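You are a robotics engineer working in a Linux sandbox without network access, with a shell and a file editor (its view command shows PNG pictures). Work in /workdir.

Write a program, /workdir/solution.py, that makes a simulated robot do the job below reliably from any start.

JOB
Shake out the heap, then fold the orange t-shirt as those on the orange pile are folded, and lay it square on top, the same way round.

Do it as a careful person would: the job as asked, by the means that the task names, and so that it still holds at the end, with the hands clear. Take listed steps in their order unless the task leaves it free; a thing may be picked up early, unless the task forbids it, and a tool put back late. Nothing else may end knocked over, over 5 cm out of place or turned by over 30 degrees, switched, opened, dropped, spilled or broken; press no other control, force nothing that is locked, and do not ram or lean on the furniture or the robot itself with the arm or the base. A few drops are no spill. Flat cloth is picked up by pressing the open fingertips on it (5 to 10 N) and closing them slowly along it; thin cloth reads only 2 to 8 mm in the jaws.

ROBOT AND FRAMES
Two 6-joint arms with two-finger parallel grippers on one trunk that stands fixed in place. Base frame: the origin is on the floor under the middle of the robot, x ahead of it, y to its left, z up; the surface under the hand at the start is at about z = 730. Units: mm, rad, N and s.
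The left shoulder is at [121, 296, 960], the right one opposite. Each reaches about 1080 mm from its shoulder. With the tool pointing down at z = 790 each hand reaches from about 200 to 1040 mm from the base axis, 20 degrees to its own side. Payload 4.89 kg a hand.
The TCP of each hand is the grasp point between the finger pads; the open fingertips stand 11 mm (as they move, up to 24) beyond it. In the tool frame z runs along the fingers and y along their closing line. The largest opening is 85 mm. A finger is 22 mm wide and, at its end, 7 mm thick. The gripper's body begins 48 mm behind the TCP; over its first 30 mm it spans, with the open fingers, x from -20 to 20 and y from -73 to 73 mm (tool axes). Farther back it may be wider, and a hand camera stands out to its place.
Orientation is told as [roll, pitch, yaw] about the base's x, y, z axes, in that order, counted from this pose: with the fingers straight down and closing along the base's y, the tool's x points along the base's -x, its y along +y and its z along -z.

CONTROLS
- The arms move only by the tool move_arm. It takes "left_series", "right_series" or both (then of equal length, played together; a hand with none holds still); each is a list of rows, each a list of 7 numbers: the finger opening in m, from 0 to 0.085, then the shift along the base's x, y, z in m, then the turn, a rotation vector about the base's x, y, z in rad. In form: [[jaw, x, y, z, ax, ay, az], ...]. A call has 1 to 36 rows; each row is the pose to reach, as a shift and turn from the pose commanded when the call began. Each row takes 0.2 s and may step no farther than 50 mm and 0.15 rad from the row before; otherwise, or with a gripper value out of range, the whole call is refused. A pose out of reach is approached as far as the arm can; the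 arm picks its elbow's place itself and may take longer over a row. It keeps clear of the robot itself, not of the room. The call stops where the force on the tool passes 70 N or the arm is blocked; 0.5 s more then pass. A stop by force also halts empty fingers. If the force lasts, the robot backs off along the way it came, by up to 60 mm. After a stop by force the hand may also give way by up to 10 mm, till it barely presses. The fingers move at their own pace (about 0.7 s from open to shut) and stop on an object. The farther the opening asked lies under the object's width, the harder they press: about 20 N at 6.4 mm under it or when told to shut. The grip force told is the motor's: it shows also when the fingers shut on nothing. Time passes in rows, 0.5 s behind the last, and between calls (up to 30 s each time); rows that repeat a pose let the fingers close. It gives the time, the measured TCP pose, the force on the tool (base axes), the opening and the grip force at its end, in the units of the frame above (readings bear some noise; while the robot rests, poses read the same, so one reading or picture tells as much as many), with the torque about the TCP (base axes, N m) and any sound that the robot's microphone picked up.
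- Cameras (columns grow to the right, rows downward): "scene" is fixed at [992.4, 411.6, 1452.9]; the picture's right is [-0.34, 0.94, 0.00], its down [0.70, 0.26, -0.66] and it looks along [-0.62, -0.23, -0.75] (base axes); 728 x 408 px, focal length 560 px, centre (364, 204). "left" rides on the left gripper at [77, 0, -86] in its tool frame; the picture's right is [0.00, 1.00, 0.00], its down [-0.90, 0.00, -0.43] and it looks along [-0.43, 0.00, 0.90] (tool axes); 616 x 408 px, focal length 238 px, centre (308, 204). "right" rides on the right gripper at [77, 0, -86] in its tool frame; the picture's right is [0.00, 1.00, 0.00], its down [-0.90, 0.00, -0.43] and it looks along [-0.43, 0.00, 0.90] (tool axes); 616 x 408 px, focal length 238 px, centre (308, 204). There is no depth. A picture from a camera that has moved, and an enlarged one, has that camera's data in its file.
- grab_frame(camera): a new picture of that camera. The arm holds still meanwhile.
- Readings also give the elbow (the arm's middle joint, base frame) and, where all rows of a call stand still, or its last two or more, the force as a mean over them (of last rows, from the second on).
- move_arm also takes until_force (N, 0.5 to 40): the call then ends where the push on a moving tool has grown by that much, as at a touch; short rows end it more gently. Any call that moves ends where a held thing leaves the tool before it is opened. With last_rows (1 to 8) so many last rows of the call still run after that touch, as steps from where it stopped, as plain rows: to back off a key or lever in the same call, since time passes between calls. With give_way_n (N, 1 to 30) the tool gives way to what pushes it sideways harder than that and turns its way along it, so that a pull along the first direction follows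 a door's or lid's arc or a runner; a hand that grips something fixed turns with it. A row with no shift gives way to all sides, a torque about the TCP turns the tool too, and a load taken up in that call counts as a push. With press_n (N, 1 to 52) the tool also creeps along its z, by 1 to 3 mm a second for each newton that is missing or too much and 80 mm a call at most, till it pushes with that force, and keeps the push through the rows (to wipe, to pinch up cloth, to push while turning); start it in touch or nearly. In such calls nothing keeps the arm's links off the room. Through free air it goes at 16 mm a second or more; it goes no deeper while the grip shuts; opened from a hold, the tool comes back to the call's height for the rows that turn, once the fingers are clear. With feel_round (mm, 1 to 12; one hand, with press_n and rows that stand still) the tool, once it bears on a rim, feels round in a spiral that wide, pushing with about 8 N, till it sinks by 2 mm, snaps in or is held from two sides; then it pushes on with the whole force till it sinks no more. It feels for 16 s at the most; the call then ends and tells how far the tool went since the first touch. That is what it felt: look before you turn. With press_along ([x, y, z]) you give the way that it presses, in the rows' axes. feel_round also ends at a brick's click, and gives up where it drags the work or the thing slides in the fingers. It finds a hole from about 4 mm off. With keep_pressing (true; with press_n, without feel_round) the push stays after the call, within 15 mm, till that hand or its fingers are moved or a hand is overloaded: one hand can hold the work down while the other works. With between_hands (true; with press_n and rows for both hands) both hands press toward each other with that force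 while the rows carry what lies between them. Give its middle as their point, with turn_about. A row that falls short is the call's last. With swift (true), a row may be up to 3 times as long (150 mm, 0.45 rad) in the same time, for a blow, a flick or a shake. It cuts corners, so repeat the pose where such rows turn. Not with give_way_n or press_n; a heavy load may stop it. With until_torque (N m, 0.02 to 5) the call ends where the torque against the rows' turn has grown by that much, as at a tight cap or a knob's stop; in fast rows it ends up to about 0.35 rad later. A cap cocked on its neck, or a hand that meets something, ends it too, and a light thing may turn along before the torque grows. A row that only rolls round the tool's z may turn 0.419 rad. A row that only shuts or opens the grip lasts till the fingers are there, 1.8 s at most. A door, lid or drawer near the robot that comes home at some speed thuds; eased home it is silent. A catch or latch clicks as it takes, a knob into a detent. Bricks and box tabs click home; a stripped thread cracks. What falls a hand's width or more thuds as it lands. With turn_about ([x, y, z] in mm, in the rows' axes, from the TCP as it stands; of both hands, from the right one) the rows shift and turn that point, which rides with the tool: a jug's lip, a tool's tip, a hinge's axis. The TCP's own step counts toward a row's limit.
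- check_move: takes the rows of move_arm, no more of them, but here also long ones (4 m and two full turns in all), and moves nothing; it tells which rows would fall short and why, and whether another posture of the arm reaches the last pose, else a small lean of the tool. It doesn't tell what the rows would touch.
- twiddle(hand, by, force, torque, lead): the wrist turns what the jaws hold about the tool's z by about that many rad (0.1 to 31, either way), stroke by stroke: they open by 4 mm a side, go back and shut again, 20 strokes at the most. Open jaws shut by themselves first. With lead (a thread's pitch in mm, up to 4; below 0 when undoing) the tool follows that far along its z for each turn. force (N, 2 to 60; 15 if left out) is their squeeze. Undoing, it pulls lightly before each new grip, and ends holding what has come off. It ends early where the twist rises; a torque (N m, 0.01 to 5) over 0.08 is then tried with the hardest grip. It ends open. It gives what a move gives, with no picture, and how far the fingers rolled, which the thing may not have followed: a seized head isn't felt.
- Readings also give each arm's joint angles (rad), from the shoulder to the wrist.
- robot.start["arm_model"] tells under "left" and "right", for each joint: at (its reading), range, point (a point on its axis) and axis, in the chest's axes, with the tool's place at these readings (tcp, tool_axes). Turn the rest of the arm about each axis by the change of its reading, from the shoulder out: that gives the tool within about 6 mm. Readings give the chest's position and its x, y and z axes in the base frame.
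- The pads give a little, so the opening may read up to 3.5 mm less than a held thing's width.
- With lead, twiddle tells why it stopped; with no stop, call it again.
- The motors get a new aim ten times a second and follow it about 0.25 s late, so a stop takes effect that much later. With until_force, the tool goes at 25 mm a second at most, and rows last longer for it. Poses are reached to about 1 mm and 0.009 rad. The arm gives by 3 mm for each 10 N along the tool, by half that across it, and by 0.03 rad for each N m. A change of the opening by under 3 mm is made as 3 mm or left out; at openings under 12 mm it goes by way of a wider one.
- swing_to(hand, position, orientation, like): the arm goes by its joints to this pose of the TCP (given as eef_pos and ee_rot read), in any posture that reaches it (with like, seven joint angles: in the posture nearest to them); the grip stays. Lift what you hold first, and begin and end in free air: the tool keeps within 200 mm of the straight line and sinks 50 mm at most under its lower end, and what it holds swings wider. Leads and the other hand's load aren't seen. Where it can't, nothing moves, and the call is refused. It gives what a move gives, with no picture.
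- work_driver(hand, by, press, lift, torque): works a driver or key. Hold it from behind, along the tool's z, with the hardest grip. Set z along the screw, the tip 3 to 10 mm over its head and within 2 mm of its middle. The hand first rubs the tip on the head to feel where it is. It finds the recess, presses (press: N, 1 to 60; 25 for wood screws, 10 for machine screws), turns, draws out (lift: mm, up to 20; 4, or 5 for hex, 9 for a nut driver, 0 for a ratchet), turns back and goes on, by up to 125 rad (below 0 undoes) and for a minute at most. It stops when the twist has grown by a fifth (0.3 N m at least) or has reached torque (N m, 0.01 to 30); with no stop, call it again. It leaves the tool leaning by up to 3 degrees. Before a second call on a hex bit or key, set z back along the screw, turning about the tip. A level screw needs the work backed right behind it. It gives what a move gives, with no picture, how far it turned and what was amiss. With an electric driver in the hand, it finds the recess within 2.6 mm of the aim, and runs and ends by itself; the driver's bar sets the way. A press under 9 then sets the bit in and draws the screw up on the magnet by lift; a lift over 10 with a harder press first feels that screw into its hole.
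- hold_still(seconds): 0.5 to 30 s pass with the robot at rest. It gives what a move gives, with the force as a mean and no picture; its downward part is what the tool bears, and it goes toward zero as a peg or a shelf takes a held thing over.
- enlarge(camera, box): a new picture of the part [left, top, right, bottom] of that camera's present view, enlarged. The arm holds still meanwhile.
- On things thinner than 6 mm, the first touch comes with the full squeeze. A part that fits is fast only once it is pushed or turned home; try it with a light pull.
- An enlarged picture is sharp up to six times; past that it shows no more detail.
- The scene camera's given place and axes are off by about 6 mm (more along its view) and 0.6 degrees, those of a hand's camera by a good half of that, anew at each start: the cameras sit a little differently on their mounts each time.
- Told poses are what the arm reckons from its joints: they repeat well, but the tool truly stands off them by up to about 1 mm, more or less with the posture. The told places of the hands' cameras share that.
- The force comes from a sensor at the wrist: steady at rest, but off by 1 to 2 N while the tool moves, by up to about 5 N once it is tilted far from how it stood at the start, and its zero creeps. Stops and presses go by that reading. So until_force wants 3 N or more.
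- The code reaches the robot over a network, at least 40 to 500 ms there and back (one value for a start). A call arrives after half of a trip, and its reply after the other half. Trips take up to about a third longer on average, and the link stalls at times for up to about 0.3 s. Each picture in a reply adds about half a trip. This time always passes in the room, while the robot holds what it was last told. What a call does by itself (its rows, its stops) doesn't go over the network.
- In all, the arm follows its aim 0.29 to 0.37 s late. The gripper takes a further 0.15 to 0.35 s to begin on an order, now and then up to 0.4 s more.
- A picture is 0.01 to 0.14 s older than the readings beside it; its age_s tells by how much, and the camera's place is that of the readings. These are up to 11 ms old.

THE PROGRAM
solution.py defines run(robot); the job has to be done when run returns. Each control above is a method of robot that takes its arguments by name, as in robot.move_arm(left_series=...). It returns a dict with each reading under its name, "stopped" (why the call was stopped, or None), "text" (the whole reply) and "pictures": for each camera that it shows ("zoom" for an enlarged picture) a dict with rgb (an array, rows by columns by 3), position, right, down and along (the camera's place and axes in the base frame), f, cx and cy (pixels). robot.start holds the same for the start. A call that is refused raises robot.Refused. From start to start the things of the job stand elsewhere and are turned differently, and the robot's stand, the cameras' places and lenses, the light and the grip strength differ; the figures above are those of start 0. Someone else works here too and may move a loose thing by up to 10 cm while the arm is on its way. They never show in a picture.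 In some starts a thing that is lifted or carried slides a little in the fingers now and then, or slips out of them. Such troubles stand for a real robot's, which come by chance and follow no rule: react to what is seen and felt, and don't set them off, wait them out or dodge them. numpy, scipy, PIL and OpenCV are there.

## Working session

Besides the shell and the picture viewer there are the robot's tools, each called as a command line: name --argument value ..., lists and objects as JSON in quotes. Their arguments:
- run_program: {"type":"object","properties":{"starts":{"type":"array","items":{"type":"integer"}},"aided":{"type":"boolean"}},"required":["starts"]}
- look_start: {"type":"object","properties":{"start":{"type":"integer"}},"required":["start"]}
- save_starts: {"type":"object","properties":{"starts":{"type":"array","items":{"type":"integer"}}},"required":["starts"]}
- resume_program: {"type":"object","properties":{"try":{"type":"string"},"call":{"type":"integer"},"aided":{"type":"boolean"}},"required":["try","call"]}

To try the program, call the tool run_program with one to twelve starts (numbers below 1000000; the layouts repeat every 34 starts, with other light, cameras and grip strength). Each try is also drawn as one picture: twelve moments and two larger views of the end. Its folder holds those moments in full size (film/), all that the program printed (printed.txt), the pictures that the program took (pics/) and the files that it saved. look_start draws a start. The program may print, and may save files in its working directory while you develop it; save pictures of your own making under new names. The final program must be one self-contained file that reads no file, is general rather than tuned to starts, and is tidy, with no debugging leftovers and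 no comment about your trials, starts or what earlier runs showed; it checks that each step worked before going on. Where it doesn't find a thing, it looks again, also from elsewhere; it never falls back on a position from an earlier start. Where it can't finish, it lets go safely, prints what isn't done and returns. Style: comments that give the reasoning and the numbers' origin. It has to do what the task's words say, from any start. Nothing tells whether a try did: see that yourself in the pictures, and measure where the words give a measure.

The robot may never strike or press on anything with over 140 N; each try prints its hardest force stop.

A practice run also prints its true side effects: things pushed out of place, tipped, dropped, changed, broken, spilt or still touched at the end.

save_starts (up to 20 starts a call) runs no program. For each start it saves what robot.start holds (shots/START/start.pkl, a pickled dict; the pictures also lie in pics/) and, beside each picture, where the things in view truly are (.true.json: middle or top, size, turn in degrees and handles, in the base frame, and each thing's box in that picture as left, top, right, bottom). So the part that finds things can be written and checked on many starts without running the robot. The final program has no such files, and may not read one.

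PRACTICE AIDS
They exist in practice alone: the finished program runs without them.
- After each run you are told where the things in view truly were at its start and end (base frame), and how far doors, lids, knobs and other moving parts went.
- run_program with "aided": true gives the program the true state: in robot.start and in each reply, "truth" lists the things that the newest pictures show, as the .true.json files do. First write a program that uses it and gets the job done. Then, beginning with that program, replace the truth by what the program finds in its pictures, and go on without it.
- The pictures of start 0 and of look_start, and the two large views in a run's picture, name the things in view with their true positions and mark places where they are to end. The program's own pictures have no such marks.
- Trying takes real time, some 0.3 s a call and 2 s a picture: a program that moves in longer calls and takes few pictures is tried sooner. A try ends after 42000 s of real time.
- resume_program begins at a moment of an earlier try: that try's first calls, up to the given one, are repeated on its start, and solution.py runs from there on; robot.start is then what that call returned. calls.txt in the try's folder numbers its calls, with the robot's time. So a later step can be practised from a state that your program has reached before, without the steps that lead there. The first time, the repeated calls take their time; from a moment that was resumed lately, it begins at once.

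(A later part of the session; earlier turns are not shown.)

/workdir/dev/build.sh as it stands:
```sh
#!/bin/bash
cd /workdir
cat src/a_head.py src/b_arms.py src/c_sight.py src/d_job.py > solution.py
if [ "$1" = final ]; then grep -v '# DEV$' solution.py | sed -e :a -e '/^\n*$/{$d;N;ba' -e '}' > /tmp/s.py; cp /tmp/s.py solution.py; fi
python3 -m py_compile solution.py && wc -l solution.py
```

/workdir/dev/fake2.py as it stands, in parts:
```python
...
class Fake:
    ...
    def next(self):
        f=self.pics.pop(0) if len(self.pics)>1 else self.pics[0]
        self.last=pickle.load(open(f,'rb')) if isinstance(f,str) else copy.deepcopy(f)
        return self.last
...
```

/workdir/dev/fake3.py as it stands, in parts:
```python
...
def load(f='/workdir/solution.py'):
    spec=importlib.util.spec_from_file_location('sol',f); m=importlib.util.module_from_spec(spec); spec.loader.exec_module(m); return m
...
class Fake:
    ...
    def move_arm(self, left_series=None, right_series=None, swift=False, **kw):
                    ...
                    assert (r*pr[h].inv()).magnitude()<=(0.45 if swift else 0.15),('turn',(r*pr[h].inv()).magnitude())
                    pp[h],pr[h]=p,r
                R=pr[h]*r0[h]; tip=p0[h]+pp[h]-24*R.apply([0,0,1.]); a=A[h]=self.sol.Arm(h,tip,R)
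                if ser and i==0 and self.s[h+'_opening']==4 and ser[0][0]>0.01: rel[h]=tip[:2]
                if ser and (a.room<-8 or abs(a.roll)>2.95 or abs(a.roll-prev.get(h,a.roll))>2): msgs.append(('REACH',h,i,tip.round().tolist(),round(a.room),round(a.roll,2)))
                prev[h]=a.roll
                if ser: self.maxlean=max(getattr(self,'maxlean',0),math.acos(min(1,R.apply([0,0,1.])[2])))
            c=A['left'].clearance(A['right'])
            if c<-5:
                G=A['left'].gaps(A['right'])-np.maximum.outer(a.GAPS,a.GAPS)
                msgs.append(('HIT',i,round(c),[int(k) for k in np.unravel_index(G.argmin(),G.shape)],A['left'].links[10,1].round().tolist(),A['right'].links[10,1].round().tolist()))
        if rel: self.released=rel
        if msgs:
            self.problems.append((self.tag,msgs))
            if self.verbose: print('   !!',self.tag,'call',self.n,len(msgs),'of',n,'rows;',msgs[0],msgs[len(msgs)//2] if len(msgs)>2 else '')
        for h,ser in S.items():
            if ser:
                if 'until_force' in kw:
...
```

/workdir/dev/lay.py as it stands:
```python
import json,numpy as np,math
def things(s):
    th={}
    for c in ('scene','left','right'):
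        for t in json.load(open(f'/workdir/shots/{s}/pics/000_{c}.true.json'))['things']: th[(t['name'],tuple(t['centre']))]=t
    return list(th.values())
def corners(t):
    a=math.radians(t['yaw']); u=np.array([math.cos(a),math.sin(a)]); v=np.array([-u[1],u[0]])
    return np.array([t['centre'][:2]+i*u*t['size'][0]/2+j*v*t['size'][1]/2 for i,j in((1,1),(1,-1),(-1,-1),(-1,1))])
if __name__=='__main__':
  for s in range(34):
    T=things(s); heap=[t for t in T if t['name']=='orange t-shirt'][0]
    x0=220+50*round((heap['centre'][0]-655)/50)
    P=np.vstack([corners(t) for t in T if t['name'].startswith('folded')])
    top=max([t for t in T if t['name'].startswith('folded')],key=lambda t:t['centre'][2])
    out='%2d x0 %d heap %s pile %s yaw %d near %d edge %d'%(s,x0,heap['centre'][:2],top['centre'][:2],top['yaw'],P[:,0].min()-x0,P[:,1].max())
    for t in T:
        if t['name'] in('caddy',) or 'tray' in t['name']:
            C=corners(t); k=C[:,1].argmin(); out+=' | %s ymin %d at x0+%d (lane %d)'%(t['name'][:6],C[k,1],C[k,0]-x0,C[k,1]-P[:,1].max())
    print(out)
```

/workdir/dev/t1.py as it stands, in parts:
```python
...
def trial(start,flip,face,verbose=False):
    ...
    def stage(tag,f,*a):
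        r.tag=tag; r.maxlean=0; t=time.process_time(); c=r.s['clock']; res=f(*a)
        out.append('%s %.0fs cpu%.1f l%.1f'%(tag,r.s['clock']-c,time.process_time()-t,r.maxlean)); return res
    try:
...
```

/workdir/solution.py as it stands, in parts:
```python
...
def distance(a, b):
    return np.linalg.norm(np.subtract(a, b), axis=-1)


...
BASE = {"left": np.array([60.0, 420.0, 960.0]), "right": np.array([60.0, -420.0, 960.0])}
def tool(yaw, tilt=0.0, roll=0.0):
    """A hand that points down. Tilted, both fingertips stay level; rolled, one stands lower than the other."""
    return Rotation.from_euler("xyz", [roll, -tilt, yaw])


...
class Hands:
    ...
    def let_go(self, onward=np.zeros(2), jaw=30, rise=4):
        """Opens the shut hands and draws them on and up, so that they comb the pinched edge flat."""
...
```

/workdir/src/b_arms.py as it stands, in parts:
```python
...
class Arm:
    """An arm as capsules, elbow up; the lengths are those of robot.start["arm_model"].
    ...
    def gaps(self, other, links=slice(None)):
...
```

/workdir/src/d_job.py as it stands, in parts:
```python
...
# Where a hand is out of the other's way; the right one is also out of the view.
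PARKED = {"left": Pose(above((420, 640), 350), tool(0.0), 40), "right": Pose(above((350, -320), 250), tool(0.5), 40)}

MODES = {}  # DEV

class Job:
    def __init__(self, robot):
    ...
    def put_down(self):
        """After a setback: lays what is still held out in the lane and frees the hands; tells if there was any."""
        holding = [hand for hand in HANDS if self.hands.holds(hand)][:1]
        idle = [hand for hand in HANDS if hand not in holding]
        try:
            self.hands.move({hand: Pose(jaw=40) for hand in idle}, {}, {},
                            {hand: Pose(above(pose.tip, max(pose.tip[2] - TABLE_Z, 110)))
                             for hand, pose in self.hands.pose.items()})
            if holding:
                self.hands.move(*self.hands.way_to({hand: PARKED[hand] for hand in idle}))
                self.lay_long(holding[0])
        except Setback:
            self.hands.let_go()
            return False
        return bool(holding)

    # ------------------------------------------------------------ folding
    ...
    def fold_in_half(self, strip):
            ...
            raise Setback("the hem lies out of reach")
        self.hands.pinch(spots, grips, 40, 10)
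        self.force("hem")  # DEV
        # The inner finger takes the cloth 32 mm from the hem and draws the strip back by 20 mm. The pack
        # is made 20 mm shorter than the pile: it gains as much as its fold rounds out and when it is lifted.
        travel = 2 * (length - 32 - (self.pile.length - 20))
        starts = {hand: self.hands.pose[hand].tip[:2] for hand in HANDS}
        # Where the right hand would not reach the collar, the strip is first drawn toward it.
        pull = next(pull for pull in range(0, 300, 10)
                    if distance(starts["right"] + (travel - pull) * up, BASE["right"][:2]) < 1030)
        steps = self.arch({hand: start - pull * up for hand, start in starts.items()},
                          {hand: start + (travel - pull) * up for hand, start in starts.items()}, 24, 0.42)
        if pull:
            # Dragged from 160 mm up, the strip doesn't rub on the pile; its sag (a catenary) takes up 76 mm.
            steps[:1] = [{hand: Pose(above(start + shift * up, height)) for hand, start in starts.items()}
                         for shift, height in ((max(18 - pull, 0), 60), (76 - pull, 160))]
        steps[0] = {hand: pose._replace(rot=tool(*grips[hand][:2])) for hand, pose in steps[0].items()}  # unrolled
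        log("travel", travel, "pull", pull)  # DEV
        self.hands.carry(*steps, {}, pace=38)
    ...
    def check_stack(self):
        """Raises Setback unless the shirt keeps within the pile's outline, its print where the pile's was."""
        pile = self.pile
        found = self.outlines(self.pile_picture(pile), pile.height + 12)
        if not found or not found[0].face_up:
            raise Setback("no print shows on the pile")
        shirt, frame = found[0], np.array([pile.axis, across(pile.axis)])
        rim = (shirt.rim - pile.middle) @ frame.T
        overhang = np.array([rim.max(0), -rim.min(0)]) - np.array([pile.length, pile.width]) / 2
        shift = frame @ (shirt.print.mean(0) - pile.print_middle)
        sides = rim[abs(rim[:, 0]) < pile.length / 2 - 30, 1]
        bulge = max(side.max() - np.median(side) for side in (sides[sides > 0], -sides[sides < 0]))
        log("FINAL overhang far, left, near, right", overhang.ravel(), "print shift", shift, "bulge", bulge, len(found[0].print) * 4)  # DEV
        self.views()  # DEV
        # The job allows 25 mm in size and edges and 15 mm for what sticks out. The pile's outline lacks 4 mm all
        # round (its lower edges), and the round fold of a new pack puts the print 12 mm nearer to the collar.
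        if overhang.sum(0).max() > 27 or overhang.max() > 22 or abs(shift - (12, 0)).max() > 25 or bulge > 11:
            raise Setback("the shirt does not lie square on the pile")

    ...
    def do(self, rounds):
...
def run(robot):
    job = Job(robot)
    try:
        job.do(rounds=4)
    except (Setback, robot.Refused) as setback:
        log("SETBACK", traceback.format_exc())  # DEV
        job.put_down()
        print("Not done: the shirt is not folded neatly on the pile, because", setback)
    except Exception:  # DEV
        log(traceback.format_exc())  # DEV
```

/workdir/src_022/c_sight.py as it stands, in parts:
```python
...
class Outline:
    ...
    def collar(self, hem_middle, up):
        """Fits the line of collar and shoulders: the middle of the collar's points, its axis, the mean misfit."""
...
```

run_program --starts '[28]'

```text
start 28: the program ran to its end; ended at 195 s after 346 calls; force stops 0; side effects: none; picture: runs/023_start28/film.png
truly, at the start (base frame, mm): orange t-shirt middle [658.0, 376.0, 763.0], its own corners (two of the hem, then the upper outer ends) [[663.0, 420.0, 731.0], [669.0, 365.0, 732.0], [664.0, 260.0, 731.0], [595.0, 403.0, 733.0]], the middle of its top edge [661.0, 343.0, 782.0], 18% lying open; folded orange t-shirt middle [594.0, 69.0, 761.0], turned -66.0 degrees; folded orange t-shirt middle [601.0, 76.0, 740.0], turned -68.0 degrees; round brush middle [452.0, 769.0, 781.0], turned -100.0 degrees; rod oil bottle middle [461.0, 819.0, 786.0], turned -100.0 degrees; sheet cleaner bottle middle [470.0, 872.0, 789.0], turned -100.0 degrees; caddy middle [466.0, 846.0, 746.0], turned -100.0 degrees
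truly, at the end (base frame, mm): orange t-shirt middle [658.0, 376.0, 763.0], its own corners (two of the hem, then the upper outer ends) [[663.0, 420.0, 731.0], [669.0, 365.0, 732.0], [664.0, 260.0, 731.0], [595.0, 403.0, 733.0]], the middle of its top edge [661.0, 343.0, 782.0], 18% lying open; folded orange t-shirt middle [594.0, 69.0, 761.0], turned -66.0 degrees; folded orange t-shirt middle [601.0, 76.0, 740.0], turned -68.0 degrees; towel middle [720.0, 845.0, 753.0], its own corners [[709.0, 856.0, 735.0], [659.0, 744.0, 739.0], [746.0, 765.0, 735.0], [771.0, 964.0, 735.0]], 27% lying open; tray middle [690.0, 840.0, 745.0], turned -90.0 degrees; round brush middle [452.0, 769.0, 781.0], turned -100.0 degrees; rod oil bottle middle [461.0, 819.0, 786.0], turned -100.0 degrees; caddy middle [466.0, 846.0, 746.0], turned -100.0 degrees; sheet cleaner bottle middle [470.0, 872.0, 789.0], turned -100.0 degrees; glue stick middle [480.0, 923.0, 778.0], turned -100.0 degrees
play into stop: False [-1.059, -0.168, 0.0, 2.786, 2.85, 1.182, -2.663] -2.6626756461851846
clock: 162.1
left_eef_pos: [391.0, 548.8, 844.9]
left_ee_rot: [0.448, 0.037, -1.642]
left_contact_force: [-1.2, -0.3, -1.1]
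left_ft_torque: [0.05, -0.21, 0.03]
left_opening: 30.4
left_finger_force: 0.0
left_joint angles: [-1.059, -0.168, 0.0, 2.786, 2.85, 1.182, -2.663]
left_elbow: [31.0, 354.0, 1379.0]
left hand out of reach, approached as far as the arm can: row 2 (row 2: the arm would meet the robot's body; short by 15.0 mm and 0.0 rad)
right_eef_pos: [376.4, 259.1, 841.3]
right_ee_rot: [0.45, 0.038, -1.643]
right_contact_force: [1.7, 0.2, -1.3]
right_ft_torque: [0.01, 0.14, -0.02]
right_opening: 30.4
right_finger_force: 0.0
right_joint angles: [1.079, 0.744, 0.0, 1.477, 2.447, 1.963, 2.684]
right_elbow: [189.1, -162.8, 1273.0]
left joints allow a turn about the tool's z of: [0.349, -5.585]
right joints allow a turn about the tool's z of: [0.349, -5.76]
chest position: [-0.0, 0.1, 960.1]
chest axes: [[1.0, 0.0, 0.0], [0.0, 1.0, 0.0], [0.0, 0.0, 1.0]]
got out [419.8, 639.8, 1104.2] [350.5, -319.8, 1003.9]
move by stop [-1.138, -0.253, 0.0, 2.681, 2.306, 1.459, -2.758] [298.6, 552.6, 824.3]
lay ok 276 [669.9, 644.6, 865.4]
lay ok 240 [670.5, 642.3, 864.3]
```

```bash
cd /workdir; grep -E "SHORT" runs/023_start28/log.txt | cut -c1-330; cat > dev/c2.py <<'E'
import sys; sys.path.insert(0,'/workdir/dev')
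import fake3 as F, numpy as np, pickle, re, collections
from scipy.spatial.transform import Rotation as Rot
m=F.load()
out=pickle.load(open(sys.argv[1],'rb'))
print(out[0][2][:300])
B=collections.defaultdict(list); why=collections.Counter()
for P,c,t in out:
    A={h:m.Arm(h,P[h][0],Rot.from_rotvec(P[h][1])) for h in m.HANDS}
    G=A['left'].gaps(A['right']); k=np.unravel_index((G-np.maximum.outer(m.Arm.GAPS,m.Arm.GAPS)).argmin(),G.shape)
    w='other' if 'other arm' in t else 'body' if 'body' in t else 'short' if 'short' in t and 'no row' not in t.lower() else 'ok'
    why[w]+=1
    B[tuple(int(x) for x in k)].append((round(c),w))
print(why)
for k,v in sorted(B.items()):
    print(k,len(v),'ok',sorted(c for c,w in v if w=='ok')[:14],'OTHER',sorted(c for c,w in v if w=='other')[-14:],'body',sum(w=='body' for c,w in v))
E
python3 dev/c2.py runs/023_start28/checks.pkl
```

```text
   SHORT left [300.0, 549.0, 800.0] [401.4, 548.9, 823.3] 44, 0.0, 1.477, 2.447, 1.963, 2.684]; right_elbow: [189.1, -162.8, 1273.0]; left joints allow a turn about the tool's z of: [0.349, -5.585]; right joints allow a turn about the tool's z of: [0.349, -5.76]; chest position: [-0.0, 0.1, 960.1]; chest axes: [[1.0, 0.0, 0.0], 
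   SHORT right [300.0, 259.0, 800.0] [386.9, 259.2, 819.7] 44, 0.0, 1.477, 2.447, 1.963, 2.684]; right_elbow: [189.1, -162.8, 1273.0]; left joints allow a turn about the tool's z of: [0.349, -5.585]; right joints allow a turn about the tool's z of: [0.349, -5.76]; chest position: [-0.0, 0.1, 960.1]; chest axes: [[1.0, 0.0, 0.0],
   SHORT left [660.0, 644.0, 843.0] [279.8, 644.3, 1070.1]  arm would meet the other arm; short by 21.0 mm and 0.0 rad); left joints allow a turn about the tool's z of: [0.175, -5.76]; right joints allow a turn about the tool's z of: [0.698, -5.411]; chest position: [0.1, 0.2, 960.1]; chest axes: [[1.0, 0.0, -0.0001], [0.0, 1.0,
   SHORT right [660.0, 253.0, 843.0] [281.1, 253.2, 1064.2]  arm would meet the other arm; short by 21.0 mm and 0.0 rad); left joints allow a turn about the tool's z of: [0.175, -5.76]; right joints allow a turn about the tool's z of: [0.698, -5.411]; chest position: [0.1, 0.2, 960.1]; chest axes: [[1.0, 0.0, -0.0001], [0.0, 1.0
every row is in reach
Counter({'ok': 265, 'other': 65})
(1, 8) 2 ok [-9, 41] OTHER [] body 0
(1, 9) 24 ok [-30, -23, -4, -3, 2, 6, 12, 13, 14, 19, 23, 25, 26, 28] OTHER [-8] body 0
(1, 10) 3 ok [27, 38, 42] OTHER [] body 0
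(1, 11) 41 ok [-26, -24, -21, -15, -14, -7, -5, -4, -3, -2, 0, 2, 5, 6] OTHER [-25, -24, -22, -21] body 0
(2, 6) 24 ok [-30, -29, -18, -9, -8, -7, -6, -6, 5, 6, 9, 9, 10, 15] OTHER [-22, -22, -12, 2] body 0
(2, 7) 17 ok [-30, -29, -27, -6, 0, 5, 10, 10, 14, 20, 29, 30, 33, 35] OTHER [-27, -21] body 0
(2, 9) 35 ok [-26, -20, -12, -11, -11, -8, -6, -4, 2, 4, 4, 6, 8, 12] OTHER [-16, -16, -16, -8, -6, 2] body 0
(2, 10) 6 ok [10, 25, 26, 27, 41, 43] OTHER [] body 0
(2, 11) 58 ok [-29, -26, -24, -21, -21, -16, -13, -10, -6, -6, -2, -1, 1, 2] OTHER [-26, -25, -23, -13, -11, -9, -5] body 0
(3, 3) 1 ok [28] OTHER [] body 0
(3, 6) 79 ok [-18, -18, -15, -12, -9, -9, -5, -5, -4, -3, -2, -1, -1, 3] OTHER [-22, -19, -19, -18, -17, -15, -15, -14, -12, -10, -8, -2, -1, -1] body 0
(3, 7) 9 ok [-11, -1, 19, 25, 28, 34] OTHER [-26, -5, 8] body 0
(3, 9) 11 ok [-2, 4, 14, 18, 33] OTHER [-30, -15, -14, -12, -8, 5] body 0
(3, 11) 17 ok [-23, 6, 8, 10, 12, 13, 14, 26, 26, 38] OTHER [-26, -23, -14, -12, -10, -4, -2] body 0
(5, 6) 2 ok [17, 28] OTHER [] body 0
(5, 7) 1 ok [-1] OTHER [] body 0
```

```bash
cd /workdir && bash dev/build.sh && python3 - <<'E'
s=open('dev/fake3.py').read()
if 'elbowgap' not in s:
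    s=s.replace("            if c<-5:\n","            G=A['left'].gaps(A['right']); self.elbowgap=min(getattr(self,'elbowgap',999),G[3].min(),G[:,3].min()); self.maxroll=max(getattr(self,'maxroll',0),*[abs(x.roll) for x in A.values()])\n            if c<-5:\n")
    open('dev/fake3.py','w').write(s)
s=open('dev/t1.py').read()
if 'elbowgap' not in s:
    s=s.replace("r.maxlean=0;","r.maxlean=0; r.elbowgap=999; r.maxroll=0;").replace("""'%s %.0fs cpu%.1f l%.1f'%(tag,r.s['clock']-c,time.process_time()-t,r.maxlean)""","""'%s l%.1f e%d r%.1f'%(tag,r.maxlean,min(r.elbowgap,99),r.maxroll)""")
    open('dev/t1.py','w').write(s)
E
nproc; for l in 28 1 19 17 4 11 6 12; do (python3 dev/t1.py q $l > /tmp/t1_$l.txt 2>&1 &) ; done; sleep 100; cat /tmp/t1_{28,1,19,17,4,11,6,12}.txt | sed -E 's/(look|hemfind|flat) l[0-9.]+ e[0-9]+ r[0-9.]+ \| //g' | cut -c1-330
```

```text
1121 solution.py
2
28 face True survey l0.4 e99 r1.9| look l0.4 e99 r1.8| one l0.3 e99 r1.3| two l0.5 e99 r1.8| hemfind l0.0 e99 r0.0| hem l0.5 e80 r1.1| top l0.5 e99 r1.5| flat l0.5 e99 r1.5| crease l0.5 e49 r2.8| side l0.5 e99 r2.5| half l0.7 e99 r1.1| stack l0.8 e99 r2.6| pat l0.6 e99 r2.3| rel [-73. -31.] T 161
28 face False survey l0.4 e99 r1.9| look l0.4 e99 r1.8| one l0.3 e99 r1.3| two l0.5 e99 r1.8| hemfind l0.0 e99 r0.0| hem l1.2 e99 r1.2| onetop l0.3 e99 r2.6| flat l0.4 e99 r1.9| crease l0.9 e58 r1.1| side l0.5 e99 r2.2| half l0.7 e99 r1.1| stack l0.8 e99 r2.6| pat l0.6 e99 r2.3| rel [-73. -31.] T 155
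1 face True survey l0.4 e99 r1.9| look l0.4 e99 r1.8| one l0.2 e99 r2.6| two l0.5 e99 r1.7| hemfind l0.0 e99 r0.0| hem l0.5 e84 r1.1| top l0.5 e99 r1.4| flat l0.5 e99 r1.4| crease l0.5 e50 r2.7| side l0.5 e99 r2.4| half l0.7 e99 r1.1| stack l0.7 e99 r2.0| pat l0.3 e99 r1.7| rel [-82.  -5.] T 158
1 face False survey l0.4 e99 r1.9| look l0.4 e99 r1.8| one l0.2 e99 r2.6| two l0.5 e99 r1.7| hemfind l0.0 e99 r0.0| hem l1.1 e99 r1.2| onetop l0.4 e99 r1.7| flat l0.4 e99 r1.2| crease l0.9 e56 r1.2| side l0.5 e99 r2.3| half l0.7 e99 r1.1| stack l0.7 e99 r2.0| pat l0.3 e99 r1.7| rel [-82.  -5.] T 154
19 face True survey l0.4 e99 r2.0| look l0.4 e99 r1.8| one l0.3 e99 r1.2| two l0.5 e99 r1.8| hemfind l0.0 e99 r0.0| hem l0.5 e84 r1.1| top l0.5 e99 r1.4| flat l0.5 e99 r1.4| crease l0.4 e49 r2.8| side l0.4 e99 r2.4| half l0.7 e99 r1.1| stack l0.7 e99 r1.8| pat l0.3 e99 r1.2| rel [-73.  30.] T 159
19 face False survey l0.4 e99 r2.0| look l0.4 e99 r1.8| one l0.3 e99 r1.2| two l0.5 e99 r1.8| hemfind l0.0 e99 r0.0| hem l1.2 e99 r1.2| onetop l0.4 e99 r1.7| flat l0.4 e99 r1.2| crease l0.9 e60 r1.1| side l0.5 e99 r2.3| half l0.7 e99 r1.1| stack l0.7 e99 r1.8| pat l0.3 e99 r1.2| rel [-73.  30.] T 155
17 face True survey l0.4 e99 r2.0| look l0.4 e99 r1.8| one l0.3 e99 r1.2| two l0.5 e99 r1.7| hemfind l0.0 e99 r0.0| hem l0.4 e84 r1.1| top l0.5 e99 r1.5| flat l0.5 e99 r1.5| crease l0.5 e50 r2.8| side l0.4 e99 r2.4| half l0.7 e99 r1.1| stack l0.7 e99 r2.5| pat l0.6 e99 r2.2| rel [-77. -26.] T 159
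17 face False survey l0.4 e99 r2.0| look l0.4 e99 r1.8| one l0.3 e99 r1.2| two l0.5 e99 r1.7| hemfind l0.0 e99 r0.0| hem l1.1 e99 r1.2| onetop l0.3 e99 r2.6| flat l0.4 e99 r1.9| crease l0.9 e60 r1.1| side l0.5 e99 r2.3| half l0.7 e99 r1.1| stack l0.7 e99 r2.5| pat l0.6 e99 r2.2| rel [-77. -26.] T 154
4 face True survey l0.4 e99 r2.0| look l0.4 e99 r1.8| one l0.3 e99 r1.2| two l0.5 e99 r1.7| hemfind l0.0 e99 r0.0| hem l0.4 e84 r1.1| top l0.5 e99 r1.4| flat l0.5 e99 r1.4| crease l0.5 e48 r2.8| side l0.5 e99 r2.2| half l0.7 e99 r1.1| stack l0.8 e99 r2.6| pat l0.6 e99 r2.3| rel [-74. -30.] T 159
4 face False survey l0.4 e99 r2.0| look l0.4 e99 r1.8| one l0.3 e99 r1.2| two l0.5 e99 r1.7| hemfind l0.0 e99 r0.0| hem l1.2 e99 r1.2| onetop l0.4 e99 r1.7| flat l0.4 e99 r1.2| crease l0.9 e60 r1.2| side l0.5 e99 r1.3| half l0.7 e99 r1.1| stack l0.8 e99 r2.6| pat l0.6 e99 r2.3| rel [-74. -30.] T 155
11 face True survey l0.4 e99 r2.0| look l0.4 e99 r1.8| one l0.3 e99 r1.1| two l0.5 e99 r1.6| hemfind l0.0 e99 r0.0| hem l0.5 e99 r1.0| top l0.5 e99 r1.3| flat l0.5 e99 r1.3| crease l0.5 e94 r2.6| side l0.5 e99 r2.4| half l0.7 e99 r1.0| stack l0.8 e99 r2.5| pat l0.6 e99 r2.3| rel [-75. -30.] T 160
11 face False survey l0.4 e99 r2.0| look l0.4 e99 r1.8| one l0.3 e99 r1.1| two l0.5 e99 r1.6| hemfind l0.0 e99 r0.0| hem l1.1 e99 r1.3| onetop l0.2 e99 r2.7| flat l0.4 e99 r2.0| crease l0.9 e52 r1.2| side l0.5 e99 r2.3| half l0.7 e99 r1.1| stack l0.7 e99 r2.5| pat l0.5 e99 r2.3| rel [-75. -30.] T 154
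6 face True survey l0.4 e99 r2.1| look l0.4 e99 r2.0| one l0.3 e99 r1.0| two l0.5 e99 r1.6| hemfind l0.0 e99 r0.0| hem l0.4 e99 r1.0| top l0.4 e99 r1.3| flat l0.4 e99 r1.3| crease l0.4 e99 r2.5| side l0.4 e99 r2.3| half l0.6 e99 r1.0| stack l0.6 e99 r1.9| pat l0.3 e99 r1.6| rel [-80.  14.] T 158
6 face False survey l0.4 e99 r2.1| look l0.4 e99 r2.0| one l0.3 e99 r1.0| two l0.5 e99 r1.6| hemfind l0.0 e99 r0.0| hem l0.9 e99 r1.4| onetop l0.4 e99 r1.5| flat l0.4 e99 r1.0| crease l0.6 e52 r1.3| side l0.5 e99 r2.2| half l0.6 e99 r1.0| stack l0.6 e99 r1.9| pat l0.3 e99 r1.6| rel [-80.  14.] T 155
12 face True survey l0.4 e99 r2.0| look l0.4 e99 r1.9| one l0.3 e99 r1.1| two l0.4 e99 r1.7| hemfind l0.0 e99 r0.0| hem l0.4 e99 r1.0| top l0.5 e99 r1.3| flat l0.5 e99 r1.3| crease l0.4 e93 r2.6| side l0.4 e99 r2.3| half l0.7 e99 r1.1| stack l0.7 e99 r2.5| pat l0.6 e99 r2.3| rel [-77. -26.] T 159
12 face False survey l0.4 e99 r2.0| look l0.4 e99 r1.9| one l0.3 e99 r1.1| two l0.4 e99 r1.7| hemfind l0.0 e99 r0.0| hem l1.1 e99 r1.3| onetop l0.4 e99 r1.6| flat l0.4 e99 r1.1| crease l0.8 e53 r1.3| side l0.5 e99 r1.3| half l0.7 e99 r1.1| stack l0.7 e99 r2.5| pat l0.6 e99 r2.3| rel [-77. -26.] T 154
```

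```bash
cd /workdir && python3 - <<'E'
p='src/d_job.py'; s=open(p).read()
def rep(a,b):
    global s
    assert s.count(a)==1,(s.count(a),a)
    s=s.replace(a,b)
rep("""        except Setback:
            self.hands.let_go()
            return False
""","""        except Setback:
            with suppress(Setback):
                self.hands.let_go()
            return False
""")
rep("""        pull = next(pull for pull in range(0, 300, 10)
                    if distance(starts["right"] + (travel - pull) * up, BASE["right"][:2]) < 1030)
""","""        pull = 0
        while pull < 300 and distance(starts["right"] + (travel - pull) * up, BASE["right"][:2]) >= 1030:
            pull += 10
""")
rep("""        bulge = max(side.max() - np.median(side) for side in (sides[sides > 0], -sides[sides < 0]))
""","""        bulge = max(side.max() - np.median(side) for side in (sides[sides > 0], -sides[sides < 0]) if len(side))
""")
rep("""        sides = rim[abs(rim[:, 0]) < pile.length / 2 - 30, 1]
        bulge = max(side.max() - np.median(side) for side in (sides[sides > 0], -sides[sides < 0]) if len(side))
""","""        sides = rim[abs(rim[:, 0]) < pile.length / 2 - 30, 1]
        bulge = max((side.max() - np.median(side) for side in (sides[sides > 0], -sides[sides < 0]) if len(side)),
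                    default=math.inf)
""")
rep("""        # The job allows 25 mm in size and edges and 15 mm for what sticks out. The pile's outline lacks 4 mm all
        # round (its lower edges), and the round fold of a new pack puts the print 12 mm nearer to the collar.
""","""        # The job allows 25 mm in size and edges and 15 mm for what sticks out. The pile's outline lacks 4 mm all
        # round (its lower edges) and hides as much of a flap; a new pack's round fold shifts the print by 12 mm.
""")
rep("""MODES = {}  # DEV

class Job:""","""MODES = {}  # DEV

class Job:""")
rep("""tool(0.5), 40)}

MODES = {}  # DEV
""","""tool(0.5), 40)}
MODES = {}  # DEV

""")
rep("""        job.put_down()
        print("Not done""","""        with suppress(robot.Refused):
            job.put_down()
        print("Not done""")
open(p,'w').write(s)
E
bash dev/build.sh final; awk 'length>120{print FILENAME": "FNR": "length}' solution.py; grep -n -E "DEV|pickle|log\(|time\.|traceback|force\(|forced" solution.py; python3 -m pyflakes solution.py; python3 -m pycodestyle --max-line-length=120 solution.py | head; grep -n -B3 -A3 "^class Job\|^def unit\|    def start_over\|# ---.* looking" solution.py | cut -c1-140; tail -32 solution.py
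```

```text
1052 solution.py
393:    level = np.log(rgb + 10)
565:        turned, usual = (np.log(colours(self.picture(place, WIDE_BOX, yaw), 0)[1][window] + 10)
33-    """A step did not work; the message tells what was seen or felt."""
34-
35-
36:def unit(v):
37-    return np.asarray(v, float) / max(np.linalg.norm(v), 1e-9)
38-
39-
--
525-PARKED = {"left": Pose(above((420, 640), 350), tool(0.0), 40), "right": Pose(above((350, -320), 250), tool(0.5), 40)}
526-
527-
528:class Job:
529-    def __init__(self, robot):
530-        self.robot = robot
531-        self.hands = Hands(robot)
--
535-        self.wall = None  # the y at which other things begin, left of the pile
536-        self.over_pile = False  # the shirt has been carried there
537-
538:    # ------------------------------------------------------------ looking
539-
540-    def picture(self, xy, box, yaw=math.pi / 2, height=640):
541-        """An enlarged picture, straight down from the left hand's camera at that place."""
--
1008-        if overhang.sum(0).max() > 27 or overhang.max() > 22 or abs(shift - (12, 0)).max() > 25 or bulge > 11:
1009-            raise Setback("the shirt does not lie square on the pile")
1010-
1011:    def start_over(self):
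1012-        """Brings the shirt of a spoilt fold back to the lane, from the hands or from the pile."""
1013-        laid_out = self.put_down()
1014-        if self.over_pile and not laid_out:
                laid_out = self.put_down()
        self.over_pile = False
        return "one" if laid_out else "folded"

    def do(self, rounds):
        self.survey()
        last = "heap"
        for rounds_left in reversed(range(rounds)):
            try:
                crease = self.shake_out(last)
                way = self.fold_first_side(*crease)
                strip = self.fold_second_side(way)
                self.fold_in_half(strip)
                self.stack()
                self.pat_down()
                self.check_stack()
                return
            except Setback as setback:
                if not rounds_left:
                    raise
                print("Starting over:", setback)
                last = self.start_over()


def run(robot):
    job = Job(robot)
    try:
        job.do(rounds=4)
    except (Setback, robot.Refused) as setback:
        with suppress(robot.Refused):
            job.put_down()
        print("Not done: the shirt is not folded neatly on the pile, because", setback)
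python3.13: No module named pyflakes
python3.13: No module named pycodestyle
```

```bash
cd /workdir && python3 - <<'E'
p='src/d_job.py'; s=open(p).read()
a="""        job.do(rounds=4)
"""
assert s.count(a)==1
s=s.replace(a,a+"""        print("Done: the shirt lies folded on the pile.")
""")
open(p,'w').write(s)
E
bash dev/build.sh final; tail -c 200 solution.py | od -c | tail -3; for l in 25 33; do (python3 dev/t1.py q $l > /tmp/t1_$l.txt 2>&1 &) ; done; sleep 45; cat /tmp/t1_{25,33}.txt | sed -E 's/(look|hemfind|flat) l[0-9.]+ e[0-9]+ r[0-9.]+ \| //g' | cut -c1-330; cp -r src src_024; cp solution.py src_024/solution.py
```

```text
1053 solution.py
0000260   i   l   e   ,       b   e   c   a   u   s   e   "   ,       s
0000300   e   t   b   a   c   k   )  \n
0000310
25 face True survey l0.4 e99 r2.1| look l0.4 e99 r2.0| one l0.2 e99 r2.9| two l0.5 e99 r1.5| hemfind l0.0 e99 r0.0| hem l0.4 e99 r0.9| top l0.5 e99 r1.2| flat l0.5 e99 r1.2| crease l0.4 e99 r2.4| side l0.4 e99 r2.2| half l0.6 e99 r1.0| stack l0.7 e99 r2.0| pat l0.3 e99 r1.5| rel [-77.  21.] T 158
25 face False survey l0.4 e99 r2.1| look l0.4 e99 r2.0| one l0.2 e99 r2.9| two l0.5 e99 r1.5| hemfind l0.0 e99 r0.0| hem l0.9 e99 r1.4| onetop l0.2 e99 r2.9| flat l0.4 e99 r2.1| crease l0.6 e50 r1.3| side l0.5 e99 r1.4| half l0.6 e99 r1.0| stack l0.6 e99 r2.0| pat l0.3 e99 r1.5| rel [-77.  21.] T 150
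33 face True survey l0.4 e99 r2.0| look l0.4 e99 r1.9| one l0.3 e99 r1.1| two l0.5 e99 r1.7| hemfind l0.0 e99 r0.0| hem l0.5 e99 r1.0| top l0.5 e99 r1.4| flat l0.5 e99 r1.4| crease l0.5 e60 r2.7| side l0.5 e99 r2.4| half l0.7 e99 r1.1| stack l0.7 e99 r1.9| pat l0.3 e99 r1.7| rel [-81.   3.] T 158
33 face False survey l0.4 e99 r2.0| look l0.4 e99 r1.9| one l0.3 e99 r1.1| two l0.5 e99 r1.7| hemfind l0.0 e99 r0.0| hem l1.0 e99 r1.3| onetop l0.4 e99 r1.6| flat l0.4 e99 r1.1| crease l0.8 e54 r1.2| side l0.5 e99 r2.3| half l0.7 e99 r1.1| stack l0.7 e99 r1.9| pat l0.3 e99 r1.7| rel [-81.   3.] T 155
```

run_program --starts '[368,341,359,357,344,346,373,352,351,365,348,361]'

```text
start 368: the program ran to its end; ended at 198 s after 77 calls; force stops 0; side effects: none; picture: runs/024_start368/film.png
truly, at the start (base frame, mm): orange t-shirt middle [658.0, 376.0, 763.0], its own corners (two of the hem, then the upper outer ends) [[663.0, 420.0, 731.0], [669.0, 365.0, 732.0], [664.0, 260.0, 731.0], [595.0, 403.0, 733.0]], the middle of its top edge [661.0, 343.0, 782.0], 18% lying open; folded orange t-shirt middle [594.0, 69.0, 761.0], turned -66.0 degrees; round brush middle [452.0, 769.0, 781.0], turned -100.0 degrees; folded orange t-shirt middle [601.0, 76.0, 740.0], turned -68.0 degrees; rod oil bottle middle [461.0, 819.0, 786.0], turned -100.0 degrees; sheet cleaner bottle middle [470.0, 872.0, 789.0], turned -100.0 degrees; caddy middle [466.0, 846.0, 746.0], turned -100.0 degrees; glue stick middle [480.0, 923.0, 778.0], turned -100.0 degrees; tray middle [690.0, 840.0, 745.0], turned -90.0 degrees
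truly, at the end (base frame, mm): orange t-shirt middle [598.0, 67.0, 787.0], its own corners (two of the hem, then the upper outer ends) [[656.0, 128.0, 773.0], [660.0, 30.0, 773.0], [606.0, 130.0, 784.0], [670.0, 44.0, 790.0]], the middle of its top edge [708.0, 107.0, 770.0], 26% lying open; folded orange t-shirt middle [594.0, 69.0, 761.0], turned -66.0 degrees; folded orange t-shirt middle [601.0, 76.0, 740.0], turned -68.0 degrees
Done: the shirt lies folded on the pile.

start 341: the program ran to its end; ended at 412 s after 150 calls; force stops 0; side effects: none; picture: runs/024_start341/film.png
truly, at the start (base frame, mm): orange t-shirt middle [650.0, 402.0, 764.0], its own corners (two of the hem, then the upper outer ends) [[720.0, 410.0, 732.0], [663.0, 399.0, 731.0], [616.0, 499.0, 731.0], [702.0, 326.0, 731.0]], the middle of its top edge [560.0, 425.0, 732.0], 20% lying open; folded orange t-shirt middle [606.0, 75.0, 761.0], turned -85.0 degrees; round brush middle [392.0, 777.0, 781.0], turned -115.0 degrees; folded orange t-shirt middle [618.0, 83.0, 740.0], turned -87.0 degrees; rod oil bottle middle [413.0, 822.0, 786.0], turned -115.0 degrees; sheet cleaner bottle middle [436.0, 871.0, 789.0], turned -115.0 degrees; caddy middle [425.0, 847.0, 746.0], turned -115.0 degrees; glue stick middle [458.0, 918.0, 778.0], turned -115.0 degrees
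truly, at the end (base frame, mm): orange t-shirt middle [599.0, 73.0, 788.0], its own corners (two of the hem, then the upper outer ends) [[667.0, 163.0, 778.0], [678.0, 33.0, 773.0], [633.0, 142.0, 791.0], [623.0, 8.0, 784.0]], the middle of its top edge [705.0, 71.0, 773.0], 24% lying open; folded orange t-shirt middle [605.0, 80.0, 761.0], turned -85.0 degrees; folded orange t-shirt middle [618.0, 86.0, 740.0], turned -87.0 degrees
Starting over: the second side stays unfolded
Done: the shirt lies folded on the pile.

start 359: the program ran to its end; ended at 609 s after 220 calls; force stops 0; side effects: none; picture: runs/024_start359/film.png
truly, at the start (base frame, mm): orange t-shirt middle [658.0, 426.0, 763.0], its own corners (two of the hem, then the upper outer ends) [[663.0, 470.0, 731.0], [669.0, 415.0, 732.0], [664.0, 310.0, 731.0], [595.0, 453.0, 733.0]], the middle of its top edge [661.0, 393.0, 782.0], 18% lying open; folded orange t-shirt middle [591.0, 57.0, 761.0], turned -112.0 degrees; folded orange t-shirt middle [600.0, 61.0, 740.0], turned -115.0 degrees
truly, at the end (base frame, mm): orange t-shirt middle [580.0, 68.0, 787.0], its own corners (two of the hem, then the upper outer ends) [[661.0, 70.0, 774.0], [639.0, -2.0, 773.0], [638.0, 105.0, 789.0], [596.0, -11.0, 798.0]], the middle of its top edge [689.0, 36.0, 773.0], 25% lying open; folded orange t-shirt middle [591.0, 57.0, 761.0], turned -112.0 degrees; folded orange t-shirt middle [600.0, 61.0, 740.0], turned -115.0 degrees
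Starting over: the shirt does not lie square on the pile
Starting over: the shirt does not lie square on the pile
Done: the shirt lies folded on the pile.

start 357: the program ran to its end; ended at 206 s after 77 calls; force stops 0; side effects: none; picture: runs/024_start357/film.png
truly, at the start (base frame, mm): orange t-shirt middle [658.0, 426.0, 763.0], its own corners (two of the hem, then the upper outer ends) [[663.0, 470.0, 731.0], [669.0, 415.0, 732.0], [664.0, 310.0, 731.0], [595.0, 453.0, 733.0]], the middle of its top edge [661.0, 393.0, 782.0], 18% lying open; folded orange t-shirt middle [591.0, 60.0, 761.0], turned -69.0 degrees; folded orange t-shirt middle [599.0, 69.0, 740.0], turned -72.0 degrees; round brush middle [509.0, 807.0, 781.0], turned -62.0 degrees
truly, at the end (base frame, mm): orange t-shirt middle [569.0, 60.0, 786.0], its own corners (two of the hem, then the upper outer ends) [[644.0, 116.0, 773.0], [668.0, 49.0, 777.0], [559.0, 143.0, 780.0], [617.0, 8.0, 790.0]], the middle of its top edge [667.0, 103.0, 774.0], 24% lying open; folded orange t-shirt middle [591.0, 60.0, 761.0], turned -69.0 degrees; folded orange t-shirt middle [599.0, 69.0, 740.0], turned -72.0 degrees
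Done: the shirt lies folded on the pile.

start 344: the program ran to its end; ended at 194 s after 77 calls; force stops 0; side effects: none; picture: runs/024_start344/film.png
truly, at the start (base frame, mm): orange t-shirt middle [651.0, 394.0, 763.0], its own corners (two of the hem, then the upper outer ends) [[647.0, 350.0, 731.0], [641.0, 405.0, 732.0], [646.0, 510.0, 731.0], [715.0, 367.0, 733.0]], the middle of its top edge [649.0, 427.0, 782.0], 18% lying open; round brush middle [442.0, 663.0, 781.0], turned -95.0 degrees; rod oil bottle middle [447.0, 713.0, 786.0], turned -95.0 degrees; sheet cleaner bottle middle [452.0, 766.0, 789.0], turned -95.0 degrees; caddy middle [449.0, 740.0, 746.0], turned -95.0 degrees; glue stick middle [456.0, 818.0, 778.0], turned -95.0 degrees; folded orange t-shirt middle [592.0, 56.0, 761.0], turned -68.0 degrees; folded orange t-shirt middle [600.0, 63.0, 740.0], turned -70.0 degrees
truly, at the end (base frame, mm): orange t-shirt middle [578.0, 44.0, 787.0], its own corners (two of the hem, then the upper outer ends) [[636.0, 94.0, 773.0], [663.0, 32.0, 773.0], [579.0, 112.0, 781.0], [625.0, -11.0, 800.0]], the middle of its top edge [690.0, 82.0, 773.0], 25% lying open; folded orange t-shirt middle [592.0, 56.0, 761.0], turned -68.0 degrees; folded orange t-shirt middle [600.0, 63.0, 740.0], turned -70.0 degrees
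Done: the shirt lies folded on the pile.

start 346: the program ran to its end; ended at 198 s after 77 calls; force stops 0; side effects: none; picture: runs/024_start346/film.png
truly, at the start (base frame, mm): orange t-shirt middle [708.0, 326.0, 763.0], its own corners (two of the hem, then the upper outer ends) [[713.0, 370.0, 731.0], [719.0, 315.0, 732.0], [714.0, 210.0, 731.0], [645.0, 353.0, 733.0]], the middle of its top edge [711.0, 293.0, 782.0], 18% lying open; round brush middle [423.0, 562.0, 781.0], turned -94.0 degrees; rod oil bottle middle [426.0, 612.0, 786.0], turned -94.0 degrees; sheet cleaner bottle middle [430.0, 666.0, 789.0], turned -94.0 degrees; caddy middle [429.0, 640.0, 746.0], turned -94.0 degrees; glue stick middle [434.0, 718.0, 778.0], turned -94.0 degrees; folded orange t-shirt middle [638.0, -53.0, 761.0], turned -100.0 degrees; folded orange t-shirt middle [648.0, -56.0, 740.0], turned -103.0 degrees
truly, at the end (base frame, mm): orange t-shirt middle [624.0, -51.0, 786.0], its own corners (two of the hem, then the upper outer ends) [[714.0, -31.0, 776.0], [693.0, -119.0, 776.0], [680.0, -16.0, 785.0], [660.0, -121.0, 796.0]], the middle of its top edge [739.0, -70.0, 773.0], 26% lying open; folded orange t-shirt middle [638.0, -53.0, 761.0], turned -100.0 degrees; folded orange t-shirt middle [648.0, -56.0, 740.0], turned -103.0 degrees
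Done: the shirt lies folded on the pile.

start 373: the program ran to its end; ended at 964 s after 348 calls; force stops 0; side effects: none; picture: runs/024_start373/film.png
truly, at the start (base frame, mm): orange t-shirt middle [651.0, 344.0, 763.0], its own corners (two of the hem, then the upper outer ends) [[647.0, 300.0, 731.0], [641.0, 355.0, 732.0], [646.0, 460.0, 731.0], [715.0, 317.0, 733.0]], the middle of its top edge [649.0, 377.0, 782.0], 18% lying open; round brush middle [486.0, 631.0, 781.0], turned -59.0 degrees; rod oil bottle middle [461.0, 674.0, 786.0], turned -59.0 degrees; sheet cleaner bottle middle [433.0, 720.0, 789.0], turned -59.0 degrees; caddy middle [446.0, 698.0, 746.0], turned -59.0 degrees; glue stick middle [406.0, 765.0, 778.0], turned -59.0 degrees; folded orange t-shirt middle [600.0, 19.0, 761.0], turned -91.0 degrees; folded orange t-shirt middle [610.0, 21.0, 740.0], turned -94.0 degrees
truly, at the end (base frame, mm): orange t-shirt middle [579.0, 24.0, 788.0], its own corners (two of the hem, then the upper outer ends) [[667.0, 59.0, 773.0], [643.0, -23.0, 774.0], [621.0, 72.0, 784.0], [623.0, -33.0, 786.0]], the middle of its top edge [695.0, 20.0, 773.0], 25% lying open; folded orange t-shirt middle [599.0, 18.0, 761.0], turned -92.0 degrees; folded orange t-shirt middle [610.0, 20.0, 740.0], turned -94.0 degrees
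Starting over: the shirt does not lie square on the pile
While shaking out: the fingers shut on nothing
While shaking out: the fingers shut on nothing
Starting over: the shirt could not be laid flat
Done: the shirt lies folded on the pile.

start 352: the program ran to its end; ended at 1180 s after 414 calls; force stops 0; side effects: none; picture: runs/024_start352/film.png
truly, at the start (base frame, mm): orange t-shirt middle [708.0, 326.0, 763.0], its own corners (two of the hem, then the upper outer ends) [[713.0, 370.0, 731.0], [719.0, 315.0, 732.0], [714.0, 210.0, 731.0], [645.0, 353.0, 733.0]], the middle of its top edge [711.0, 293.0, 782.0], 18% lying open; folded orange t-shirt middle [641.0, -6.0, 761.0], turned -70.0 degrees; folded orange t-shirt middle [649.0, 3.0, 740.0], turned -73.0 degrees; round brush middle [420.0, 588.0, 781.0], turned -93.0 degrees; rod oil bottle middle [422.0, 638.0, 786.0], turned -93.0 degrees; sheet cleaner bottle middle [425.0, 692.0, 789.0], turned -93.0 degrees; caddy middle [424.0, 666.0, 746.0], turned -93.0 degrees; glue stick middle [427.0, 744.0, 778.0], turned -93.0 degrees
truly, at the end (base frame, mm): orange t-shirt middle [511.0, 326.0, 736.0], its own corners (two of the hem, then the upper outer ends) [[732.0, 467.0, 732.0], [730.0, 161.0, 737.0], [438.0, 161.0, 731.0], [450.0, 473.0, 731.0]], the middle of its top edge [313.0, 328.0, 732.0], 90% lying open; folded orange t-shirt middle [641.0, -6.0, 761.0], turned -71.0 degrees; folded orange t-shirt middle [650.0, 5.0, 740.0], turned -73.0 degrees; towel middle [770.0, 795.0, 753.0], its own corners [[759.0, 806.0, 735.0], [709.0, 694.0, 739.0], [796.0, 715.0, 735.0], [821.0, 914.0, 735.0]], 27% lying open; tray middle [740.0, 790.0, 745.0], turned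 -90.0 degrees; round brush middle [420.0, 588.0, 781.0], turned -93.0 degrees; rod oil bottle middle [422.0, 638.0, 786.0], turned -93.0 degrees; caddy middle [424.0, 666.0, 746.0], turned -93.0 degrees; sheet cleaner bottle middle [425.0, 692.0, 789.0], turned -93.0 degrees
Starting over: the shirt does not lie square on the pile
Starting over: front and back have come apart at the hem
Starting over: the shirt could not be laid flat
Not done: the shirt is not folded neatly on the pile, because the shirt could not be laid flat

start 351: the program ran to its end; ended at 205 s after 77 calls; force stops 0; side effects: none; picture: runs/024_start351/film.png
truly, at the start (base frame, mm): orange t-shirt middle [752.0, 394.0, 763.0], its own corners (two of the hem, then the upper outer ends) [[747.0, 350.0, 731.0], [741.0, 405.0, 732.0], [746.0, 510.0, 731.0], [815.0, 367.0, 733.0]], the middle of its top edge [749.0, 427.0, 782.0], 18% lying open; round brush middle [591.0, 745.0, 781.0], turned -102.0 degrees; rod oil bottle middle [602.0, 794.0, 786.0], turned -102.0 degrees; folded orange t-shirt middle [682.0, 11.0, 761.0], turned -68.0 degrees; sheet cleaner bottle middle [613.0, 847.0, 789.0], turned -102.0 degrees; folded orange t-shirt middle [690.0, 19.0, 740.0], turned -70.0 degrees; caddy middle [608.0, 822.0, 746.0], turned -102.0 degrees; glue stick middle [624.0, 898.0, 778.0], turned -102.0 degrees
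truly, at the end (base frame, mm): orange t-shirt middle [681.0, 8.0, 787.0], its own corners (two of the hem, then the upper outer ends) [[753.0, 86.0, 780.0], [764.0, -20.0, 773.0], [699.0, 82.0, 790.0], [754.0, -16.0, 797.0]], the middle of its top edge [789.0, 42.0, 773.0], 26% lying open; folded orange t-shirt middle [681.0, 11.0, 761.0], turned -68.0 degrees; folded orange t-shirt middle [689.0, 19.0, 740.0], turned -70.0 degrees
Done: the shirt lies folded on the pile.

start 365: the program ran to its end; ended at 238 s after 83 calls; force stops 0; side effects: none; picture: runs/024_start365/film.png
truly, at the start (base frame, mm): orange t-shirt middle [750.0, 303.0, 764.0], its own corners (two of the hem, then the upper outer ends) [[820.0, 310.0, 732.0], [763.0, 299.0, 731.0], [716.0, 399.0, 731.0], [802.0, 227.0, 731.0]], the middle of its top edge [660.0, 325.0, 732.0], 20% lying open; folded orange t-shirt middle [662.0, -84.0, 761.0], turned -105.0 degrees; folded orange t-shirt middle [671.0, -84.0, 740.0], turned -107.0 degrees; round brush middle [575.0, 699.0, 781.0], turned -58.0 degrees; rod oil bottle middle [549.0, 742.0, 786.0], turned -58.0 degrees; sheet cleaner bottle middle [520.0, 787.0, 789.0], turned -58.0 degrees
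truly, at the end (base frame, mm): orange t-shirt middle [625.0, -70.0, 788.0], its own corners (two of the hem, then the upper outer ends) [[726.0, -83.0, 781.0], [700.0, -117.0, 783.0], [648.0, -2.0, 780.0], [621.0, -139.0, 790.0]], the middle of its top edge [734.0, -96.0, 773.0], 22% lying open; folded orange t-shirt middle [662.0, -84.0, 761.0], turned -105.0 degrees; folded orange t-shirt middle [671.0, -84.0, 740.0], turned -107.0 degrees
Done: the shirt lies folded on the pile.

start 348: the program ran to its end; ended at 199 s after 77 calls; force stops 0; side effects: none; picture: runs/024_start348/film.png
truly, at the start (base frame, mm): orange t-shirt middle [658.0, 426.0, 763.0], its own corners (two of the hem, then the upper outer ends) [[663.0, 470.0, 731.0], [669.0, 415.0, 732.0], [664.0, 310.0, 731.0], [595.0, 453.0, 733.0]], the middle of its top edge [661.0, 393.0, 782.0], 18% lying open; round brush middle [400.0, 676.0, 781.0], turned -108.0 degrees; rod oil bottle middle [415.0, 724.0, 786.0], turned -108.0 degrees; folded orange t-shirt middle [582.0, 13.0, 761.0], turned -84.0 degrees; sheet cleaner bottle middle [431.0, 775.0, 789.0], turned -108.0 degrees; folded orange t-shirt middle [593.0, 21.0, 740.0], turned -86.0 degrees; caddy middle [423.0, 751.0, 746.0], turned -108.0 degrees; glue stick middle [447.0, 825.0, 778.0], turned -108.0 degrees
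truly, at the end (base frame, mm): orange t-shirt middle [562.0, 8.0, 788.0], its own corners (two of the hem, then the upper outer ends) [[642.0, 23.0, 773.0], [641.0, -3.0, 775.0], [583.0, 76.0, 781.0], [604.0, -54.0, 789.0]], the middle of its top edge [670.0, 33.0, 773.0], 22% lying open; folded orange t-shirt middle [582.0, 12.0, 761.0], turned -83.0 degrees; folded orange t-shirt middle [593.0, 21.0, 740.0], turned -86.0 degrees
truly, parts that move: window handle turns from 0 (shut) to 90 (open) degrees: 0 at the start, 0 to 0 on the way, 0 at the end
Done: the shirt lies folded on the pile.

start 361: the program ran to its end; ended at 202 s after 77 calls; force stops 0; side effects: none; picture: runs/024_start361/film.png
truly, at the start (base frame, mm): orange t-shirt middle [658.0, 426.0, 763.0], its own corners (two of the hem, then the upper outer ends) [[663.0, 471.0, 731.0], [669.0, 415.0, 732.0], [664.0, 310.0, 731.0], [595.0, 453.0, 733.0]], the middle of its top edge [661.0, 393.0, 782.0], 18% lying open; round brush middle [516.0, 774.0, 781.0], turned -77.0 degrees; folded orange t-shirt middle [567.0, 33.0, 761.0], turned -94.0 degrees; rod oil bottle middle [505.0, 823.0, 786.0], turned -77.0 degrees; folded orange t-shirt middle [577.0, 32.0, 740.0], turned -96.0 degrees; sheet cleaner bottle middle [492.0, 875.0, 789.0], turned -77.0 degrees; caddy middle [498.0, 850.0, 746.0], turned -77.0 degrees; glue stick middle [481.0, 926.0, 778.0], turned -77.0 degrees; tray middle [690.0, 890.0, 745.0], turned -90.0 degrees
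truly, at the end (base frame, mm): orange t-shirt middle [553.0, 35.0, 789.0], its own corners (two of the hem, then the upper outer ends) [[618.0, 45.0, 773.0], [605.0, -22.0, 773.0], [588.0, 86.0, 786.0], [606.0, -25.0, 791.0]], the middle of its top edge [662.0, 26.0, 773.0], 24% lying open; folded orange t-shirt middle [567.0, 33.0, 761.0], turned -94.0 degrees; folded orange t-shirt middle [577.0, 32.0, 740.0], turned -96.0 degrees
Done: the shirt lies folded on the pile.
```

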